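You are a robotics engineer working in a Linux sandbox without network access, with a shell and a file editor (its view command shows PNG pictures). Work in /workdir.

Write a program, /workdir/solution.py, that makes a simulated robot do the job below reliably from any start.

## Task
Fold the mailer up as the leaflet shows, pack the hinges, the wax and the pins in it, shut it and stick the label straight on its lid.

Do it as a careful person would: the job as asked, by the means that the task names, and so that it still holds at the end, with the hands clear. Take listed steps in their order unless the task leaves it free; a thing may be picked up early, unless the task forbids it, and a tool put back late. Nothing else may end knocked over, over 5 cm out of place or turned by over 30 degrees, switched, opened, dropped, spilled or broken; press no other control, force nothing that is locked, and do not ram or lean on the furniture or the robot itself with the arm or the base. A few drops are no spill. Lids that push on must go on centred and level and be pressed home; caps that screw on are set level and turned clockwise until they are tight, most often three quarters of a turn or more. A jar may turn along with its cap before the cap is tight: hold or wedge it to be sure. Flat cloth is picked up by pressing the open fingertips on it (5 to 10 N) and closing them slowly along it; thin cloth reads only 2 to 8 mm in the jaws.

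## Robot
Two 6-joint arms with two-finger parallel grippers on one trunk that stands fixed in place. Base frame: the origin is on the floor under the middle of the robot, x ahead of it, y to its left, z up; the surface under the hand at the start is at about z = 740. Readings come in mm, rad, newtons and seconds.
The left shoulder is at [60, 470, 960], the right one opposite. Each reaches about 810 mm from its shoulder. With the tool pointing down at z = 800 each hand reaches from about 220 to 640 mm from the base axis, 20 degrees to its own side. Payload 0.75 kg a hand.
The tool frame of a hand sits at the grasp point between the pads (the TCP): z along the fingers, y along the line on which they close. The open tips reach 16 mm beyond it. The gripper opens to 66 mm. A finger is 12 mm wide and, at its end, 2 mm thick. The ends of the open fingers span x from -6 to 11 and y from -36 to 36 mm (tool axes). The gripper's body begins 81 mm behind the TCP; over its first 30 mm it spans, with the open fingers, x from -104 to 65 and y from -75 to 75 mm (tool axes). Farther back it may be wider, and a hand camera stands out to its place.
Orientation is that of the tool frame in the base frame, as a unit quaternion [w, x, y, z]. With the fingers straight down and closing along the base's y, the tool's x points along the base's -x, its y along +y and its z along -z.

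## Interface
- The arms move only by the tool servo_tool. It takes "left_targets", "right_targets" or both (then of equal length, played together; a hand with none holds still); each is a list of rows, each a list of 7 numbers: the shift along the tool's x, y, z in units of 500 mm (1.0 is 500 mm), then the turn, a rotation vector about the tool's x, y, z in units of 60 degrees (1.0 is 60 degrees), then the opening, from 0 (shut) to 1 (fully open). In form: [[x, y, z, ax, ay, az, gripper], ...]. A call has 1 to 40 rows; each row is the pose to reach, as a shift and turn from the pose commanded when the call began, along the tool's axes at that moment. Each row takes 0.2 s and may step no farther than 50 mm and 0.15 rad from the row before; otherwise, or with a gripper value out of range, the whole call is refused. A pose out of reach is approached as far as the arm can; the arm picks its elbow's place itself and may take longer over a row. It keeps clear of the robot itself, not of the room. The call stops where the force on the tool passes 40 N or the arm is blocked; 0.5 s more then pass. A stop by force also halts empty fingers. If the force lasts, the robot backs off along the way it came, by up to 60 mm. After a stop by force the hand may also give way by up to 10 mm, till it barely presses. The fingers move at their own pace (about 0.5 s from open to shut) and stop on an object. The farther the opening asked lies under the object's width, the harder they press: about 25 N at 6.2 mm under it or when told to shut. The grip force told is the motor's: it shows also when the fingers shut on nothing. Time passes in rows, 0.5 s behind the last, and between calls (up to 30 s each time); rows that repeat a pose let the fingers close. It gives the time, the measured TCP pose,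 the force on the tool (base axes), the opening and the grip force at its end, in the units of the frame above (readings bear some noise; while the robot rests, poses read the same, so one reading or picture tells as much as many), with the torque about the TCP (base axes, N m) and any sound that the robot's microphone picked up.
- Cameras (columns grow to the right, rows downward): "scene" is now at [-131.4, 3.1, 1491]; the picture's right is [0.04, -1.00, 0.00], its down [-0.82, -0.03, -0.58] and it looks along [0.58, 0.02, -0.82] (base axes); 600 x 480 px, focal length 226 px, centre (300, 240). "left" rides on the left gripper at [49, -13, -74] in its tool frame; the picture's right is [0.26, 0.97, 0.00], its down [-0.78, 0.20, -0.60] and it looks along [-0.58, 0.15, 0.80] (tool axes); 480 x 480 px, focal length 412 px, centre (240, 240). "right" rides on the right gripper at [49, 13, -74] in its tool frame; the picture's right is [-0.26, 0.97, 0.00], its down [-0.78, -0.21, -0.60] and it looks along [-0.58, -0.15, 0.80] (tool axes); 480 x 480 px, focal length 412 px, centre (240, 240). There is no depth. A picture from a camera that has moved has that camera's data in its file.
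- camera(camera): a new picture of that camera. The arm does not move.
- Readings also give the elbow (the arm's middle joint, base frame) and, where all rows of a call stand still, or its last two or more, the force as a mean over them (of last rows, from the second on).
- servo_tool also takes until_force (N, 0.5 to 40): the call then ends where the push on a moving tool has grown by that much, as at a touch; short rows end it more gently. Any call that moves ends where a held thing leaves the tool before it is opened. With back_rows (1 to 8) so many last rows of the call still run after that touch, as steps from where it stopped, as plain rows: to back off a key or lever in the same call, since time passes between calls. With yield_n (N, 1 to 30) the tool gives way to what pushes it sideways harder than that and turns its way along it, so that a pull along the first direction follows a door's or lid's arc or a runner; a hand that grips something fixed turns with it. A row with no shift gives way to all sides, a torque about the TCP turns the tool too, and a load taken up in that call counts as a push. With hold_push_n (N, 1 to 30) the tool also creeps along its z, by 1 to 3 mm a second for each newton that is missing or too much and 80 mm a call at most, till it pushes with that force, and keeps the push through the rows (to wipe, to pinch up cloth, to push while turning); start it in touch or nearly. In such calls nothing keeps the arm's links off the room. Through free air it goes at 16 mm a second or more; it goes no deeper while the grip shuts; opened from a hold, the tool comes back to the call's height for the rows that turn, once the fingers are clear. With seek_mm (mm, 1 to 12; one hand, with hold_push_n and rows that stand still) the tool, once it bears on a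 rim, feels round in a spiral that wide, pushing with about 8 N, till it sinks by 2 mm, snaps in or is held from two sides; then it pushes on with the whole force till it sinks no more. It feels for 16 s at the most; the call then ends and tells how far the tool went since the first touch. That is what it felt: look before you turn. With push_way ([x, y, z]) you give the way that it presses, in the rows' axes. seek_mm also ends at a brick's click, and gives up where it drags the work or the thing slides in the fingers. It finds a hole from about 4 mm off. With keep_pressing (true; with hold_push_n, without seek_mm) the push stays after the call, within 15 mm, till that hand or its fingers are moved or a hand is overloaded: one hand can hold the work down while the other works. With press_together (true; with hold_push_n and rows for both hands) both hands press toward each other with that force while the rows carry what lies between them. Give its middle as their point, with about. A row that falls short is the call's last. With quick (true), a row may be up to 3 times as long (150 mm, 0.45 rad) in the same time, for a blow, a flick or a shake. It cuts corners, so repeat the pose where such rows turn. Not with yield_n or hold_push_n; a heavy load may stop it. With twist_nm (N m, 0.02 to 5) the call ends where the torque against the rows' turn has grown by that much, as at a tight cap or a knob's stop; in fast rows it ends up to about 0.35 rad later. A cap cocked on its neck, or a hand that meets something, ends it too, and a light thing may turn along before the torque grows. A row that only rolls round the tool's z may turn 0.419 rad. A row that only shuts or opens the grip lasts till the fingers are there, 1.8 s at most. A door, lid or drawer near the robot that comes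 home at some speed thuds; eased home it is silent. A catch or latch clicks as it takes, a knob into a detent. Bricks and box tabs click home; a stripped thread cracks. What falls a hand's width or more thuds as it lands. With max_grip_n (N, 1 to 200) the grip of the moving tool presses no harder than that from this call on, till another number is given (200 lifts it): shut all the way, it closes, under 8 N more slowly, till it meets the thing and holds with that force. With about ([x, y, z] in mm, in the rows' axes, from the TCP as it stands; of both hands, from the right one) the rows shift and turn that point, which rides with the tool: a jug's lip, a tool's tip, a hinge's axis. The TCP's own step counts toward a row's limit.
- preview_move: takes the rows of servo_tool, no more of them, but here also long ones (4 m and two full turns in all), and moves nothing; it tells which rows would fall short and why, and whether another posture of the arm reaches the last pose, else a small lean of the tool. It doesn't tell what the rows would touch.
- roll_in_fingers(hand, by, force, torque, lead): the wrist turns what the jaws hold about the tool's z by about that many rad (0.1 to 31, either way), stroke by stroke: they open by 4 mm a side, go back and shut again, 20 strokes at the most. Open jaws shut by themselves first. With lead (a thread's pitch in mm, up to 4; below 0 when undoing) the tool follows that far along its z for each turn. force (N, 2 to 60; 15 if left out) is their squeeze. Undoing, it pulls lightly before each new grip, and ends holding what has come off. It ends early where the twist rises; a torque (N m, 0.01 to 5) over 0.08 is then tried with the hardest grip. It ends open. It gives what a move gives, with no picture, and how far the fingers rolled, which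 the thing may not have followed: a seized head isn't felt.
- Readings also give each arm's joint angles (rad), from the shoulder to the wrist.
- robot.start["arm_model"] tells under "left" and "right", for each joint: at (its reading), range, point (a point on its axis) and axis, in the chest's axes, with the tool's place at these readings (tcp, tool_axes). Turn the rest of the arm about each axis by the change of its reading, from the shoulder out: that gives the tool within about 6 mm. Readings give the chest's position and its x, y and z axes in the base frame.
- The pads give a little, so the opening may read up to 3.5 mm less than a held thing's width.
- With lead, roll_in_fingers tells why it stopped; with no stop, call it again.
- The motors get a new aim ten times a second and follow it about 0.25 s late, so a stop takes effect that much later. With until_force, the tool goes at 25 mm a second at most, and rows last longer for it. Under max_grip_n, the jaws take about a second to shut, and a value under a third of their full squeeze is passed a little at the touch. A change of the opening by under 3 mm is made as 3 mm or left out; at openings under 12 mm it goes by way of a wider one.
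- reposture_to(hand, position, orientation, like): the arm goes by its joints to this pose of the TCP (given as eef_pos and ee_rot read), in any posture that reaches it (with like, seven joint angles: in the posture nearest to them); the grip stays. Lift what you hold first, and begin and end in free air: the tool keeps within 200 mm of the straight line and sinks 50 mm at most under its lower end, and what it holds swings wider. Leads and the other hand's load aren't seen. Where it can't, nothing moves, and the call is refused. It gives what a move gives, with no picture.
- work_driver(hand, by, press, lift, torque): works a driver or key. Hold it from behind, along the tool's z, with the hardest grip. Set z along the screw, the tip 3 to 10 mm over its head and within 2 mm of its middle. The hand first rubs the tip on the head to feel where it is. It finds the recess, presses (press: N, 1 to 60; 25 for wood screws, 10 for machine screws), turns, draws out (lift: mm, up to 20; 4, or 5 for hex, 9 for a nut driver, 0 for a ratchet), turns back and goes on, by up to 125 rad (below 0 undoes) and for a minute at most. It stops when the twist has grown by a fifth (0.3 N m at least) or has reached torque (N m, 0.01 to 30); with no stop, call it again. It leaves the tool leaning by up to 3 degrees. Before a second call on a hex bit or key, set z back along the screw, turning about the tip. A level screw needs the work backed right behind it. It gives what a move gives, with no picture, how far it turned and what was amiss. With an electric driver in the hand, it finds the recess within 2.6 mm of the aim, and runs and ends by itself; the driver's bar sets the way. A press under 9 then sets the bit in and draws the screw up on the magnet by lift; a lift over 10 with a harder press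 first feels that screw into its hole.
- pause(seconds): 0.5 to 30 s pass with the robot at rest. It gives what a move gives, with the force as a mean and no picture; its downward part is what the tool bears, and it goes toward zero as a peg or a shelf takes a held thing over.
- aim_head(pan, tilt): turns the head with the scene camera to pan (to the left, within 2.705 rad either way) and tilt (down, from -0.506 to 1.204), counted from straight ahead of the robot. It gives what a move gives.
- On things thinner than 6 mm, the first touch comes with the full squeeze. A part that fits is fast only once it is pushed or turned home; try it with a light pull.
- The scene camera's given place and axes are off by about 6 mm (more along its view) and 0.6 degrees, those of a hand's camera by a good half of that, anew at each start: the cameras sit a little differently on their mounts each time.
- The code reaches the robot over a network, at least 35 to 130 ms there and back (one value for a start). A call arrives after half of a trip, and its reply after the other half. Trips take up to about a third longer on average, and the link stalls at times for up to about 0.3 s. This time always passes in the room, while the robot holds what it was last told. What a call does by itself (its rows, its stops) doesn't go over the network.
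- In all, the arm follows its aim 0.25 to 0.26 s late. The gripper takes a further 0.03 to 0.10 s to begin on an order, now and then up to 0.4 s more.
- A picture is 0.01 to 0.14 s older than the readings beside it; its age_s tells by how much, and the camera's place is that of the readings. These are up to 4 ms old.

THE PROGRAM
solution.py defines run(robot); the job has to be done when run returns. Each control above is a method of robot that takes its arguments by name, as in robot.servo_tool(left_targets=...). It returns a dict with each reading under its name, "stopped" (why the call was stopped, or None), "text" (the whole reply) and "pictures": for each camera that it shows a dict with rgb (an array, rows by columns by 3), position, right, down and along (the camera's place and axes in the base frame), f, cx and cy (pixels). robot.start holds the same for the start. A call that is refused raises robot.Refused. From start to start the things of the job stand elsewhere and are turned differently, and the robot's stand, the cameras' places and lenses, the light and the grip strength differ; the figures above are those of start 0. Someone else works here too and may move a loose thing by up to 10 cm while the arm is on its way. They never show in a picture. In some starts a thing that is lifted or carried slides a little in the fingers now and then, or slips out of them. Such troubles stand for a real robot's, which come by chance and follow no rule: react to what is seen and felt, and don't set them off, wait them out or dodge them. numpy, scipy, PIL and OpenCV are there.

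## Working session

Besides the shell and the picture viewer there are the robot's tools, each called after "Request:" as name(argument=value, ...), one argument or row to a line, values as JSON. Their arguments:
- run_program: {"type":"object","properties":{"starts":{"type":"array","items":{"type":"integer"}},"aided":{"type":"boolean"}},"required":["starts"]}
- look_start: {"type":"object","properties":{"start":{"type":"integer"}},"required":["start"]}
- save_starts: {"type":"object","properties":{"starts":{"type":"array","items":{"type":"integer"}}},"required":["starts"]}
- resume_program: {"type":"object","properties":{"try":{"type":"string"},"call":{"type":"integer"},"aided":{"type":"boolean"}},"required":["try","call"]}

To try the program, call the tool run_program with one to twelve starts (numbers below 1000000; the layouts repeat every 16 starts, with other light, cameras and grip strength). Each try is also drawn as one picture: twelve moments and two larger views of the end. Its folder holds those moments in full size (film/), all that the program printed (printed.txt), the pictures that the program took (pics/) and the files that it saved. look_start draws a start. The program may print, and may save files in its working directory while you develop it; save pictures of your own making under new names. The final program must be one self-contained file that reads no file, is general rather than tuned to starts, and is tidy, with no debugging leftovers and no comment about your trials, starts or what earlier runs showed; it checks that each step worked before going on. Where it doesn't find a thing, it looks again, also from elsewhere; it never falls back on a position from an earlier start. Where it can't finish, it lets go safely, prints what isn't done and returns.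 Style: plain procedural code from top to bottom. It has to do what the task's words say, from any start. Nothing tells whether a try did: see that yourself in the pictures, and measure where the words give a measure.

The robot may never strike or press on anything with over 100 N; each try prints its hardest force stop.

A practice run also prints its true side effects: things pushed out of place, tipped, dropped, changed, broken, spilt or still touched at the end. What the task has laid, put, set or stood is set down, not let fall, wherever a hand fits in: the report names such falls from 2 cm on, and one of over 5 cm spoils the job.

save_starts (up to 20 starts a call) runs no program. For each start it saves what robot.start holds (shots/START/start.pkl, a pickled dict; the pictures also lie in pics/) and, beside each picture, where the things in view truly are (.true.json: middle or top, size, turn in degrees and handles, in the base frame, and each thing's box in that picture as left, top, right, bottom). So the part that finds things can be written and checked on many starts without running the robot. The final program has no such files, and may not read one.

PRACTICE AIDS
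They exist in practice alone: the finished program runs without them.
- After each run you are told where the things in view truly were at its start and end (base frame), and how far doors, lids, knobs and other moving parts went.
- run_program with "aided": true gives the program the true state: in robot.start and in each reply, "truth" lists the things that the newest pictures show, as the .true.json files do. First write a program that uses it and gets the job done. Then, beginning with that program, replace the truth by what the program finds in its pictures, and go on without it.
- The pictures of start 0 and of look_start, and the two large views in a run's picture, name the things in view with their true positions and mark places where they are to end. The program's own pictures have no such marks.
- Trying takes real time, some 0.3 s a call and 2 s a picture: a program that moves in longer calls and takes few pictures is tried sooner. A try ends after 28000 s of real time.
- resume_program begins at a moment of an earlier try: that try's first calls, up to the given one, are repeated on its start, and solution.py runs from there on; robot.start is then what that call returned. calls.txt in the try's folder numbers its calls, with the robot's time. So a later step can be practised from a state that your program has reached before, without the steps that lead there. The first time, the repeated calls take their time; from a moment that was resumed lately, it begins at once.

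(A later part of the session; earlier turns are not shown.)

```bash
cd /workdir; wc -l dev/*.py; ls runs | tail -5; cat dev/t1.py; cat dev/mk.sh
```

```text
   101 dev/base0.py
    42 dev/c1.py
    20 dev/c2.py
    47 dev/c3.py
    19 dev/c4.py
    21 dev/c5.py
    15 dev/c6.py
    10 dev/c7.py
    25 dev/cal1.py
    49 dev/clr.py
    13 dev/crop.py
    55 dev/dbg.py
    13 dev/err0.py
    38 dev/err1.py
    16 dev/err2.py
    82 dev/fit0.py
    18 dev/geo.py
    17 dev/kin.py
    14 dev/mont.py
    34 dev/off.py
   138 dev/p1_kin.py
   159 dev/p2_move.py
    75 dev/p3_model.py
   205 dev/p4_see.py
   108 dev/p5_plan.py
   227 dev/p6_jobs.py
    66 dev/p7_look.py
   261 dev/p8_fold.py
   136 dev/p9_pack.py
    14 dev/stiff.py
    19 dev/t0.py
    18 dev/t1.py
    15 dev/top.py
    17 dev/v1.py
    13 dev/v2.py
    14 dev/v3.py
    18 dev/v4.py
    13 dev/v5.py
     6 dev/v6.py
    12 dev/v7.py
     8 dev/why.py
  2191 total
078_start7
079_start7
080_start7
081_start7
082_start7
def run(robot):
    restore(robot, 80, 'label'); S['only'] = ['lid', 'tuck']
    L = S['T']['label']; place = dict(x=L['centre'][0], y=L['centre'][1], yaw=np.radians(L['yaw'])); h = 'right'
    S['bulk'] = 0 * S['bulk']
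    opts = [(max(strain_at(h, [at([0, -26, 73.5], lean(-90, 30, r))], np.array([list(place.values())]))[0], strain_at(h, [at([20, -24, 60], lean(-90, 30, r))], here())[0]), r) for r in ROLLS]
    print(opts); R = lean(-90, 30, min(opts)[1])
    def pt(y, z, w): return room([at([0, y, 73.5 + z], R, grip=w / 66)], place)[0]
    travel(h, pt(-60, 12, 24), pt(-45, 0, 24)); settle(h)
    move(h, pt(-26, 0, 24), step=5); settle(h); truth(h)
    jaws(h, 0, 10); truth(h); truth(); brief(h, 'shut'); lab()
    for y, z in ((-31, 3), (-41, 10), (-56, 25), (-70, 50), (-80, 90)):
        move(h, pt(y, z, 0), step=5); truth(); brief(h, y); lab()
    truth(h)
    mark('held')
    def on(v, z, w=0, el=30): return room([at([20, v, 56.5 + z], lean(-90, el, min(opts)[1]), grip=w / 66)])[0]
    travel(h, on(-24, 80), height=130); settle(h); truth(h); truth(); lab('over')
    peek('left', spot('floor', 20, 0, 75), 230, np.degrees(S['box']['yaw']) + 170, 25)
    mark('over')
cd /workdir/dev; cat p[0-9]*_*.py dbg.py ${1:-t1.py} > ../solution.py
```

```bash
cd /workdir; cat dev/p1_kin.py dev/p2_move.py
```

```text
import numpy as np
import cv2
from scipy.ndimage import map_coordinates
from scipy.optimize import least_squares
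from scipy.spatial import cKDTree
from scipy.spatial.transform import Rotation as Rot

HANDS = ('left', 'right')
SIDE = {'left': 1, 'right': -1}
TABLE = 740.0
UP = np.array([0.0, 0.0, 1.0])
DOWN = np.diag([-1.0, 1.0, -1.0])
JOINTS = [0, 1, 3, 4, 5, 6]
STIFFNESS = np.array([50.0, 265.0, 227.0, 14.0, 40.0, 10.0])
TIP = np.array([2.0, 0.0, 16.0])
BODY = np.array([(x, y, z) for xs, ys, zs in (((-18, 25), (-76, 76), (-100, -76)), ((62,), (-25, 25), (-92, -74)), ((-108,), (-28, 0, 28), (-138, -98)), ((-25, 29), (-58, 58), (-48,)))
                 for x in xs for y in ys for z in zs], float)
S = {}


class Failed(Exception):
    pass


class Bumped(Exception):
    pass


def unit(v):
    v = np.asarray(v, float)
    return v / np.linalg.norm(v)


def expm(v):
    return cv2.Rodrigues(np.asarray(v, float))[0]


def logm(R):
    return Rot.from_matrix(R).as_rotvec()


def turn(axis, degrees):
    return expm(unit(axis) * np.radians(degrees))


def rot_y(a):
    c, s, R = np.cos(a), np.sin(a), np.zeros(np.shape(a) + (3, 3))
    R[..., 1, 1], R[..., 0, 0], R[..., 2, 2], R[..., 0, 2], R[..., 2, 0] = 1, c, c, s, -s
    return R


def rot_z(a):
    c, s, R = np.cos(a), np.sin(a), np.zeros(np.shape(a) + (3, 3))
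    R[..., 2, 2], R[..., 0, 0], R[..., 1, 1], R[..., 1, 0], R[..., 0, 1] = 1, c, c, s, -s
    return R


def wrap(a, period=2 * np.pi):
    return (a + period / 2) % period - period / 2


def frame(z, x_hint):
    z = unit(z)
    x = unit(np.asarray(x_hint, float) - z * np.dot(x_hint, z))
    return np.array([x, np.cross(z, x), z]).T


def shoulder(h):
    return np.array([60.0, 470.0 * SIDE[h], 960.0])


def fk(h, q):
    s = -SIDE[h]
    upper = rot_z(s * q[0]) @ rot_y(q[1])
    fore = upper @ rot_y(q[2])
    R = fore @ rot_z(s * q[3]) @ rot_y(q[4]) @ rot_z(s * q[5])
    return shoulder(h) + upper @ [59.55, 0, 300] + 300 * fore[:, 2] + 200 * R[:, 2], R


def ik(h, p, R, like=None):
    """Joint angles for one pose or an array of poses; with like, the solution nearest to those angles."""
    s = -SIDE[h]
    x, y, z = np.moveaxis(p - 200 * R[..., 2] - shoulder(h), -1, 0)
    upper, crank = np.hypot(59.55, 300), np.arctan2(59.55, 300)
    bend = np.arccos(np.clip((x * x + y * y + z * z - upper ** 2 - 300 ** 2) / (600 * upper), -1, 1))
    waist = np.arctan2(y, x)
    lean = np.arctan2(np.hypot(x, y), z) - np.arctan2(300 * np.sin(bend), upper + 300 * np.cos(bend)) - crank
    W = (rot_z(waist) @ rot_y(lean + bend + crank)).swapaxes(-1, -2) @ R
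    a, b, c = np.arctan2(W[..., 1, 2], W[..., 0, 2]), np.arccos(np.clip(W[..., 2, 2], -1, 1)), np.arctan2(W[..., 2, 1], -W[..., 2, 0])
    q = np.stack([s * waist, lean, bend + crank, s * a, b, s * c], -1)
    if like is None:
        return q
    both = [q, q * [1, 1, 1, 1, -1, 1] + [0, 0, 0, np.pi, 0, np.pi]]
    return min((like + wrap(x - like) for x in both), key=lambda x: np.abs(x - like).sum())


def true_fk(h, q, cal=None):
    """The tool's real pose at these joint readings; cal holds joint zeros, shoulder and camera mount errors."""
    cal = S['cal'][h] if cal is None else cal
    p, R = fk(h, q + cal[:6])
    B = expm(cal[9:12])
    return B @ (p - shoulder(h)) + shoulder(h) + cal[6:9], B @ R


def true_ik(h, p, R, like=None):
    cal = S['cal'][h]
    B = expm(cal[9:12])
    near = None if like is None else like + cal[:6]
    return ik(h, B.T @ (p - shoulder(h) - cal[6:9]) + shoulder(h), B.T @ R, near) - cal[:6]


def read_pose(reply, h):
    w, x, y, z = reply[h + '_ee_rot']
    return np.array(reply[h + '_eef_pos'], float), Rot.from_quat([x, y, z, w]).as_matrix()


def joints(h, reply=None):
    reply = S['reply'] if reply is None else reply
    return ik(h, *read_pose(reply, h), np.array(reply[h + '_joint angles'])[JOINTS])


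def where(h, point=TIP):
    p, R = true_fk(h, joints(h))
    return p + R @ point


def jacobian(h, q, point=np.zeros(3)):
    """How a point of the tool moves (mm) and the tool turns for each joint's radian."""
    s = -SIDE[h]
    upper = rot_z(s * q[0]) @ rot_y(q[1])
    fore = upper @ rot_y(q[2])
    rolled = fore @ rot_z(s * q[3])
    p, R = fk(h, q)
    elbow, wrist = shoulder(h) + upper @ [59.55, 0, 300], p - 200 * R[:, 2]
    axes = np.array([s * UP, upper[:, 1], upper[:, 1], s * fore[:, 2], rolled[:, 1], s * R[:, 2]])
    pivots = np.array([shoulder(h), shoulder(h), elbow, wrist, wrist, wrist])
    return np.vstack([np.cross(axes, p + R @ point - pivots).T, axes.T])


def begin(robot):
    S.update(robot=robot, reply=robot.start, cal={'scene': np.zeros(6)}, places=[], clicks=0, unsure=set(), dice=np.random.default_rng(1), sent={}, aim={}, grip={}, push={}, way={}, sag={}, lag={}, mount={})
    for h in HANDS:
        p, R = read_pose(robot.start, h)
        pic = robot.start['pictures'][h]
        S['cal'][h] = np.zeros(18)
        S['sent'][h] = (p, R)
        S['aim'][h] = joints(h)
        S['grip'][h] = 1.0
        S['push'][h] = np.zeros(3)
        S['way'][h] = np.zeros(6)
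        S['sag'][h] = np.radians([0, 0.35, -0.05, 0, 0.1, 0])
        S['lag'][h] = np.radians([0.1, 0.8, 0.5, 0.15, 0.28, 0.15])
        S['mount'][h] = (R.T @ (pic['position'] - p), R.T @ pic_axes(pic))


def call(tool, **arguments):
    """Uses one of the robot's controls, keeps its readings, and counts the clicks that were heard."""
    S['reply'] = getattr(S['robot'], tool)(**arguments)
    S['clicks'] += S['reply']['text'].count('click')
    return S['reply']


def pic_axes(pic):
    return Rot.from_matrix(np.array([pic['right'], pic['down'], pic['along']]).T).as_matrix()


def aimed(h):
    return true_fk(h, S['aim'][h])


def at(point, R, tool_point=TIP, grip=None, push=(0, 0, 0)):
    """A way point: a point of the tool at a point of the room, pushing there with a force (N)."""
    return np.asarray(point, float) - R @ tool_point, R, grip, np.asarray(push, float), tool_point


def trace(h, points, step, after=None):
    """Rows of joint angles, opening and extra deflection along straight lines through the way points."""
    q, grip, push = after[:3] if after else (S['aim'][h], S['grip'][h], S['push'][h])
    p, R = true_fk(h, q)
    rows = []
    for p1, R1, grip1, push1, tool_point in points:
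        spin = logm(R.T @ R1)
        a, b = p + R @ tool_point, p1 + R1 @ tool_point
        n = int(np.ceil(max(1, np.linalg.norm(b - a) / step, np.linalg.norm(spin) / min(0.11, step / 120), np.linalg.norm(push1 - push) / 4)))
        grip = grip if grip1 is None else grip1
        for t in np.arange(1, n + 1) / n:
            Rt, force = R @ expm(spin * t), push + (push1 - push) * t
            q = true_ik(h, a + (b - a) * t - Rt @ tool_point, Rt, q)
            rows.append((q, grip, force, jacobian(h, q, tool_point)[:3].T @ force / 1000 / STIFFNESS))
        p, R, push = p1, R1, push1
    return rows


def lead(h, rows):
    """Poses to command for the rows, leading each joint by the lag that its friction causes."""
    (p0, R0), q0, way, steps = S['sent'][h], S['aim'][h], S['way'][h], []
    for (q, grip, force, deflection), (next_q, *_) in zip(rows, rows[1:] + rows[-1:]):
        way = np.clip(way + ((next_q - q0) / np.radians(0.02) if force.any() else (q - q0) / np.radians(0.06)), -1, 1)
        p, R = fk(h, q + way * S['lag'][h] - S['sag'][h] + deflection)
        spin = logm(R0.T @ R)
        n = int(max(np.linalg.norm(p - p0) / 48, np.linalg.norm(spin) / 0.145)) + 1
        steps += [(p0 + (p - p0) * t, R0 @ expm(spin * t), float(grip)) for t in np.arange(1, n + 1) / n]
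        p0, R0, q0 = p, R, q
    S['aim'][h], S['way'][h], S['grip'][h], S['push'][h] = q, way, grip, force
    return steps


def play(rows, **options):
    """Sends each hand its rows, spread over the same time. Tells whether all were played."""
    steps = {h: lead(h, rows[h]) for h in rows}
    count = max(map(len, steps.values()))
    for first in range(0, count, 40):
        targets = {}
        for h in steps:
            (p0, R0), part = S['sent'][h], [steps[h][k * len(steps[h]) // count] for k in range(first, min(first + 40, count))]
            targets[h + '_targets'] = [[*map(float, R0.T @ (p - p0) / 500), *map(float, logm(R0.T @ R) / np.radians(60)), grip] for p, R, grip in part]
            S['sent'][h] = part[-1][:2]
        reply = call('servo_tool', **targets, **options)
        if reply['stopped'] or 'short by' in reply['text']:
            return halted(rows, reply)
    return True


def halted(moving, reply):
    """After a stop the hands' commands are their measured poses. A touch that was asked for is no bump."""
    print('STOP', reply['stopped'], [x for x in reply['text'].split('\n') if 'short' in x])
    for h in HANDS if reply['stopped'] else moving:
        if h in moving or h in reply['stopped']:
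            S['sent'][h], S['aim'][h], S['push'][h] = read_pose(reply, h), joints(h), np.zeros(3)
        S['unsure'].add(h)
    if 'limit' in (reply['stopped'] or '') or 'blocked' in (reply['stopped'] or ''):
        raise Bumped(reply['stopped'])
    return False


def together(points, step=9):
    return play({h: trace(h, points[h], step) for h in points})


def move(h, *points, step=25, **options):
    return play({h: trace(h, points, step)}, **options)


def settle(h, tolerance=0.8, tries=3):
    """In free air: steers the joints on to their aim."""
    goal, sag = S['aim'][h], S['sag'][h]
    for k in range(tries):
        q = joints(h)
        if np.linalg.norm(fk(h, goal)[0] - fk(h, q)[0]) < tolerance:
            break
        short = np.sign(goal - q) == np.sign(S['way'][h])
        S['sag'][h] = S['sag'][h] + np.clip(q - goal, -0.02, 0.02) * short
        S['aim'][h] = q
        play({h: [(goal, S['grip'][h], np.zeros(3), np.zeros(6))]})
    S['sag'][h] = sag


def jaws(h, width, force=200):
    """Only opens or shuts the grip, and gives the opening that it comes to."""
    S['grip'][h] = width / 66
    return call('servo_tool', **{h + '_targets': [[0, 0, 0, 0, 0, 0, width / 66]]}, max_grip_n=force)[h + '_gripper_width']


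def wait(seconds):
    call('pause', seconds=seconds)


def travel(h, *points, height=None, step=25, **options):
    """Rises till the hand is over all that is near, crosses by turning the joints, and comes down through the way points."""
    height = TABLE + (max(rims(S['box'])[0][:, 2].max() - TABLE + 25, 110) if height is None else height)

    def lifted(p, R):
        return p + UP * max(height - (p + np.vstack([BODY, TIP]) @ R.T)[:, 2].min(), 0), R

    p0, R0 = lifted(*aimed(h))
    rows = trace(h, [at(p0, R0, np.zeros(3))], 30)
    q0, q1 = rows[-1][0], true_ik(h, *lifted(*points[0][:2]))
    n = int(np.ceil(max(1, np.abs(q1 - q0) @ [14, 12, 10, 8, 8, 7.5] * 0.75, np.abs(q1 - q0).max() * 9)))
    grip = S['grip'][h] if points[0][2] is None else points[0][2]
    for t in np.arange(1, n + 1) / n:
        q = q0 + (q1 - q0) * t
        rows.append((true_ik(h, *lifted(*true_fk(h, q)), q), grip, np.zeros(3), np.zeros(6)))
    return play({h: rows + trace(h, points, step, rows[-1])}, **options)


def park(h):
    home = at([230, 480 * SIDE[h], 1060], DOWN, grip=1)
    if np.linalg.norm(aimed(h)[0] - home[0]) > 25:
        travel(h, home)
    if h in S['unsure']:
        S['unsure'].remove(h)
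        print('sync', h, np.degrees(joints(h) - S['aim'][h]))
        p, R = S['sent'][h] = fk(h, S['aim'][h])
        call('reposture_to', hand=h, position=p.tolist(), orientation=np.roll(Rot.from_matrix(R).as_quat(), 1).tolist(), like=np.insert(S['aim'][h], 2, 0).tolist())
        print('sync', h, np.degrees(joints(h) - S['aim'][h]))
```

```bash
cd /workdir; cat dev/p3_model.py dev/p4_see.py
```

```text
# Panels of the blank: parent, a point of the crease (u, v), the way away from the crease, and the panel's length.
PANELS = {'front': ('floor', (0, -54), (0, -1), 55), 'back': ('floor', (0, 54), (0, 1), 55),
          'lid': ('back', (0, 109), (0, 1), 104.5), 'tuck': ('lid', (0, 213.5), (0, 1), 48.5)}
for end, sign in (('-', -1), ('+', 1)):
    PANELS.update({'front ear' + end: ('front', (95 * sign, -75), (sign, 0), 48), 'back ear' + end: ('back', (95 * sign, 75), (sign, 0), 48),
                   'outer' + end: ('floor', (98 * sign, 0), (sign, 0), 55), 'top' + end: ('outer' + end, (153 * sign, 0), (sign, 0), 7),
                   'inner' + end: ('top' + end, (160 * sign, 0), (sign, 0), 52), 'wing' + end: ('lid', (87 * sign, 173), (sign, 0), 46)})


def placed(panel, box=None):
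    """Turn and shift that take a panel's points from the flat layout (u, v, w over the card's middle) to the room."""
    box = S['box'] if box is None else box
    if panel == 'floor':
        return rot_z(box['yaw']), np.array([box['x'], box['y'], TABLE + 1.5])
    parent, point, way, _ = PANELS[panel]
    R, p = placed(parent, box)
    fold, point = expm(np.radians(box[panel]) * np.array([way[1], -way[0], 0])), np.array([*point, 0.0])
    return R @ fold, p + R @ (point - fold @ point)


def spot(panel, u, v, w=0.0, box=None):
    R, p = placed(panel, box)
    return p + R @ [u, v, w]


def crease(panel, along=0.0, box=None):
    """A point of the crease, the way out over the unfolded panel, the parent's normal and the axis of folding."""
    parent, point, way, _ = PANELS[panel]
    R, p = placed(parent, box)
    out, axis = R @ [*way, 0.0], R @ [way[1], -way[0], 0.0]
    return p + R @ [*point, 0.0] + along * axis, out, R[:, 2], axis


def both_halves(half):
    return half + [(-u, v) for u, v in half[::-1] if u]


SHAPES = {'floor': both_halves([(98, -54), (98, 54)]), 'front': both_halves([(0, -97), (8, -100), (12, -109), (95, -109), (95, -54)]),
          'back': both_halves([(95, 54), (95, 109)]), 'lid': both_halves([(87, 109), (87, 213.5)]),
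          'tuck': both_halves([(83, 213.5), (83, 240), (80, 251), (72, 259), (61, 262)])}
for end, sign in (('-', -1), ('+', 1)):
    EAR = [(95, 56), (143, 58), (143, 90), (120, 104), (95, 106)]
    for name, shape in (('back ear', EAR), ('front ear', [(u, -v) for u, v in EAR]), ('outer', [(98, -54), (153, -54), (153, 54), (98, 54)]),
                        ('top', [(153, -51), (160, -51), (160, 51), (153, 51)]),
                        ('inner', [(160, -51), (212, -48), (212, -39), (214, -38), (214, -18), (212, -17), (212, 17), (214, 18), (214, 38), (212, 39), (212, 48), (160, 51)]),
                        ('wing', [(87, 110), (100, 114), (112, 124), (124, 140), (133, 156), (133, 191), (87, 206)])):
        SHAPES[name + end] = [(u * sign, v) for u, v in shape]


def rim_points(shape, step=4.0):
    """Points along the longer edges of a shape, and the edges' directions there."""
    points, ways = [], []
    for a, b in zip(np.array(shape, float), np.roll(shape, -1, 0)):
        length = np.linalg.norm(b - a)
        for t in np.linspace(2.5, length - 2.5, int(length / step)) if length > 8 else []:
            points.append([*(a + (b - a) * t / length), 0])
            ways.append([*((b - a) / length), 0])
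    return np.array(points), np.array(ways)


RIMS = {panel: rim_points(shape) for panel, shape in SHAPES.items()}
RIM_OWNER = np.concatenate([[panel] * len(RIMS[panel][0]) for panel in RIMS])


def rims(box):
    """All rim points of the mailer in the room, with their edges' directions and their panels' normals."""
    poses = {panel: placed(panel, box) for panel in RIMS}
    return (np.vstack([RIMS[k][0] @ R.T + p for k, (R, p) in poses.items()]), np.vstack([RIMS[k][1] @ R.T for k, (R, p) in poses.items()]),
            np.vstack([np.tile(R[:, 2], (len(RIMS[k][0]), 1)) for k, (R, p) in poses.items()]))


def at_origin(box):
    return dict(box, x=0.0, y=0.0, yaw=0.0)


PRIOR = {h: np.r_[np.radians([1, 0.7, 0.7, 3, 2, 4]), 5, 5, 3, np.radians([0.5] * 3), 2.5, 2.5, 4, np.radians([0.35] * 3)] for h in HANDS}
PRIOR['scene'] = np.r_[7, 7, 7, np.radians([0.6] * 3)]


def camera_pose(view, cal):
    if view['name'] == 'scene':
        return view['given'][0] + cal[:3], expm(cal[3:]) @ view['given'][1]
    p, R = true_fk(view['name'], view['joints'], cal)
    offset, axes = S['mount'][view['name']]
    return p + R @ (offset + cal[12:15]), R @ expm(cal[15:]) @ axes


def look(name):
    pic = S['robot'].camera(camera=name)['pictures'][name]
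    rgb = cv2.GaussianBlur(np.asarray(pic['rgb'], np.float32), (0, 0), 0.7) + 4
    view = dict(name=name, rgb=rgb, red=np.log(rgb[..., 0] / rgb[..., 1]), light=rgb.mean(2), f=pic['f'], centre=np.array([pic['cx'], pic['cy']]) - 0.5,
                given=(np.array(pic['position']), pic_axes(pic)), joints=joints(name) if name in HANDS else None)
    view['eye'], view['axes'] = camera_pose(view, S['cal'][name])
    return view


def project(view, points):
    x = (points - view['eye']) @ view['axes']
    return x[..., :2] / np.maximum(x[..., 2:], 10) * view['f'] + view['centre']


def sample(image, pixels, outside=np.nan):
    return map_coordinates(image, [pixels[..., 1], pixels[..., 0]], order=1, cval=outside)


def seen_from(view, box):
    """The same view with its camera given in the mailer's own frame."""
    M = rot_z(box['yaw'])
    return dict(view, eye=M.T @ (view['eye'] - [box['x'], box['y'], 0]), axes=M.T @ view['axes'])


def card_mask(view, box):
    mask = np.zeros(view['red'].shape, np.uint8)
    for panel, shape in SHAPES.items():
        R, p = placed(panel, box)
        for w in (-1.5, 0, 1.5):
            corners = project(view, np.c_[shape, np.full(len(shape), w)] @ R.T + p)
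            cv2.fillPoly(mask, [np.round(np.clip(corners, -3000, 3000) * 16).astype(np.int32)], 1, shift=4)
    return mask


def silhouette(view, box):
    """Rim points that should stand out against the table: their numbers, the face that each is on, and the way out in the picture."""
    P, T, N = rims(box)
    x = project(view, P)
    t = project(view, P + T) - x
    n = t[:, ::-1] * [-1, 1] / (np.linalg.norm(t, axis=1, keepdims=True) + 1e-9)
    index, n = np.tile(np.arange(len(P)), 2), np.vstack([n, -n])
    face = 1.5 * np.sign(((project(view, P + N) - x)[index] * n).sum(1))[:, None]
    x = project(view, P[index] + face * N[index])
    mask = card_mask(view, box).astype(np.float32)
    free = sum(sample(mask, x + d * n, 1) for d in (2, 4)) < 0.1
    return index[free], face[free], n[free]


def find_edges(view, x, n, reach):
    """Along each way out, the place within reach where brown card gives way to the green table."""
    steps = np.arange(-reach - 4, reach + 4.1, 0.5)
    line = x[:, None] + n[:, None] * steps[:, None]
    red, light = sample(view['red'], line), sample(view['light'], line)
    drop = red[:, 6:-10] - red[:, 10:-6]
    inside, outside = red[:, :-16], red[:, 16:]
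    likely = (inside - outside > 0.2) & (inside > -0.02) & (inside < 0.42) & (outside < 0) & (np.minimum(light[:, :-16], light[:, 16:]) > 50)
    drop = np.where(likely, drop, 0)
    return x + n * steps[8 + drop.argmax(1)][:, None], drop.max(1) > 0.06


def fit_view(view, box, reaches, loose=()):
    """Moves the camera round the mailer, and turns the loose panels, till the outline lies on the picture's edges."""
    near, shape = seen_from(view, box), at_origin(box)
    for reach in reaches:
        index, face, n = silhouette(near, shape)
        P, _, N = rims(shape)
        target, found = find_edges(near, project(near, P[index] + face * N[index]), n, reach)
        if found.sum() < 30:
            return None

        def changed(a):
            return (dict(near, eye=near['eye'] + a[:3], axes=expm(a[3:6] / 300) @ near['axes']),
                    dict(shape, **{panel: shape[panel] + da for panel, da in zip(loose, a[6:])}))

        def misses(a):
            moved, bent = changed(a)
            points, _, normals = rims(bent) if loose else (P, None, N)
            return np.r_[((project(moved, points[index] + face * normals[index]) - target) * n).sum(1)[found], a[:6] * 0.02, a[6:] * 0.2]

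        fit = least_squares(misses, np.zeros(6 + len(loose)), loss='cauchy', f_scale=max(reach / 5, 0.7), max_nfev=12)
        near, shape = changed(fit.x)
    good = (np.abs(fit.fun[:found.sum()]) < 1.5).sum()
    spread = np.linalg.inv(fit.jac.T @ fit.jac + 1e-6 * np.eye(len(fit.x)))
    return dict(name=view['name'], joints=view['joints'], given=view['given'], eye=near['eye'], axes=near['axes'], good=good, share=good / len(index),
                weight=np.linalg.cholesky(np.linalg.inv(spread[:6, :6])).T / 5, angles={k: (shape[k], spread[6 + i, 6 + i] ** 0.5) for i, k in enumerate(loose)})


def disagreement(fit, cal, pose):
    eye, axes = camera_pose(fit, cal)
    M = rot_z(pose[2])
    return fit['weight'] @ np.r_[M.T @ (eye - [pose[0], pose[1], 0]) - fit['eye'], logm(M.T @ axes @ fit['axes'].T) * 300]


def adjust(learn):
    """Finds the mailer's place from the views of it; with learn, also the errors of arms and cameras from all views so far."""
    places, names = S['places'] if learn else S['places'][-1:], list(PRIOR) if learn else []
    cuts = np.cumsum([len(PRIOR[name]) for name in names], dtype=int)

    def unpack(x):
        *errors, poses = np.split(x, cuts)
        return dict(S['cal'], **{name: e * PRIOR[name] for name, e in zip(names, errors)}), poses.reshape(-1, 3) / [1, 1, 100], errors

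    def misses(x):
        cal, poses, errors = unpack(x)
        return np.concatenate([disagreement(fit, cal[fit['name']], pose) for place, pose in zip(places, poses) for fit in place['fits']] + errors)

    start = np.concatenate([S['cal'][name] / PRIOR[name] for name in names] + [place['pose'] * [1, 1, 100] for place in places])
    result = least_squares(misses, start, loss='soft_l1', max_nfev=15)
    S['cal'], poses, _ = unpack(result.x)
    for place, pose in zip(places, poses):
        place['pose'] = pose
    S['box'].update(x=poses[-1][0], y=poses[-1][1], yaw=poses[-1][2])
    return np.sqrt(np.mean(result.fun ** 2))


def new_place():
    S['places'] = [place for place in S['places'] if place['fits']] + [dict(pose=np.array([S['box'][k] for k in ('x', 'y', 'yaw')]), fits=[])]


CELL = 4.0
MAP_X, MAP_Y = np.meshgrid(np.arange(0, 1000, CELL), np.arange(-640, 840, CELL), indexing='ij')


def cells(points):
    """Column and row in the map of the table for points of the room."""
    return (np.asarray(points)[..., 1::-1] - [MAP_Y[0, 0], MAP_X[0, 0]]) / CELL


def from_above(view, image, height=0.0):
    pixels = project(view, np.dstack([MAP_X, MAP_Y, np.full(MAP_X.shape, TABLE + height)])).astype(np.float32)
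    return cv2.remap(image, pixels[..., 0], pixels[..., 1], cv2.INTER_LINEAR)


def tints(view):
    """Redness and blueness of each pixel, counted from the table's own green."""
    tint = np.log(view['rgb'][..., ::2] / view['rgb'][..., 1:2])
    above = from_above(view, tint)[(np.abs(MAP_X - 480) < 150) & (np.abs(MAP_Y - 130) < 450) & (from_above(view, view['light']) > 70)]
    green = above[above[:, 0] < -0.08]
    return np.moveaxis(tint - (np.median(green, 0) if len(green) > 50 else [-0.23, -0.05]), -1, 0)


def table_and_card(view):
    """Maps of where the bare table and where brown card are seen."""
    red, blue, light = (from_above(view, image) for image in (*tints(view), view['light']))
    return (np.abs(red) < 0.1) & (np.abs(blue) < 0.12) & (light > 50), (red > 0.18) & (red < 0.55) & (blue < -0.04) & (blue > -0.4) & (light > 50)


def disk(radius):
    return cv2.getStructuringElement(cv2.MORPH_ELLIPSE, (2 * radius + 1, 2 * radius + 1))


def map_things(view):
    """The table's near edge, and a map of how high the things round the mailer stand: small boxes, the dark label feeder, tall things."""
    table, card = table_and_card(view)
    mailer = cv2.dilate(shadow(view, S['box']), disk(2)) > 0
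    S['edge'] = MAP_X[np.argmax((table[:, 110:280].mean(1) > 0.3) & (MAP_X[:, 0] > 170)), 0]
    things = cv2.morphologyEx((~table & ~mailer & (MAP_X > S['edge'] + 15)).astype(np.uint8), cv2.MORPH_OPEN, disk(2))
    count, blobs, stats, _ = cv2.connectedComponentsWithStats(things)
    light, heights = from_above(view, view['light']), np.zeros(count, np.float32)
    for k in range(1, count):
        area, dark = stats[k, 4] * CELL ** 2, np.mean(light[blobs == k] < 0.8 * np.median(light[table]))
        heights[k] = 0 if area < 900 else 76 if 12000 < area < 60000 and dark > 0.4 else 26 if area < 25000 else 300
    beside = (MAP_Y > 600) & (MAP_X < 640) & (heights[blobs] > 100)
    S['heights'] = cv2.dilate(heights[blobs] * ~beside, disk(2))
    S['bulk'] = np.maximum(S['heights'], cv2.dilate(S['heights'] * (S['heights'] > 40), disk(5)))


def shadow(view, box):
    """The map of the table that the mailer hides from the camera."""
    mask, eye = np.zeros(MAP_X.shape, np.uint8), view['eye']
    for panel, shape in SHAPES.items():
        R, p = placed(panel, box)
        rays = np.c_[shape, np.zeros(len(shape))] @ R.T + p - eye
        cv2.fillPoly(mask, [np.round(cells(eye + rays * (TABLE - eye[2]) / np.minimum(rays[:, 2:], -30)) * 16).astype(np.int32)], 1, shift=4)
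    return mask


def spot_mailer(view, turns, within=130):
    """The place and turn, among those given, at which the mailer's outline covers most card and least table."""
    table, card = table_and_card(view)
    picture, best = card.astype(np.float32) - table, (-np.inf,)
    for yaw in turns:
        box = dict(S['box'], yaw=yaw)
        stamp = shadow(view, box).astype(np.float32)
        stamp = 2 * stamp - cv2.dilate(stamp, np.ones((9, 9)))
        x, y, w, h = cv2.boundingRect((stamp != 0).astype(np.uint8))
        scores = cv2.matchTemplate(picture, stamp[y:y + h, x:x + w], cv2.TM_CCORR)
        row, column = (np.indices(scores.shape) - [[[y]], [[x]]]) * CELL
        k = np.unravel_index(np.where(np.hypot(row, column) < within, scores, -np.inf).argmax(), scores.shape)
        best = max(best, (scores[k] / np.abs(stamp).sum(), box['x'] + row[k], box['y'] + column[k], yaw))
    return best
```

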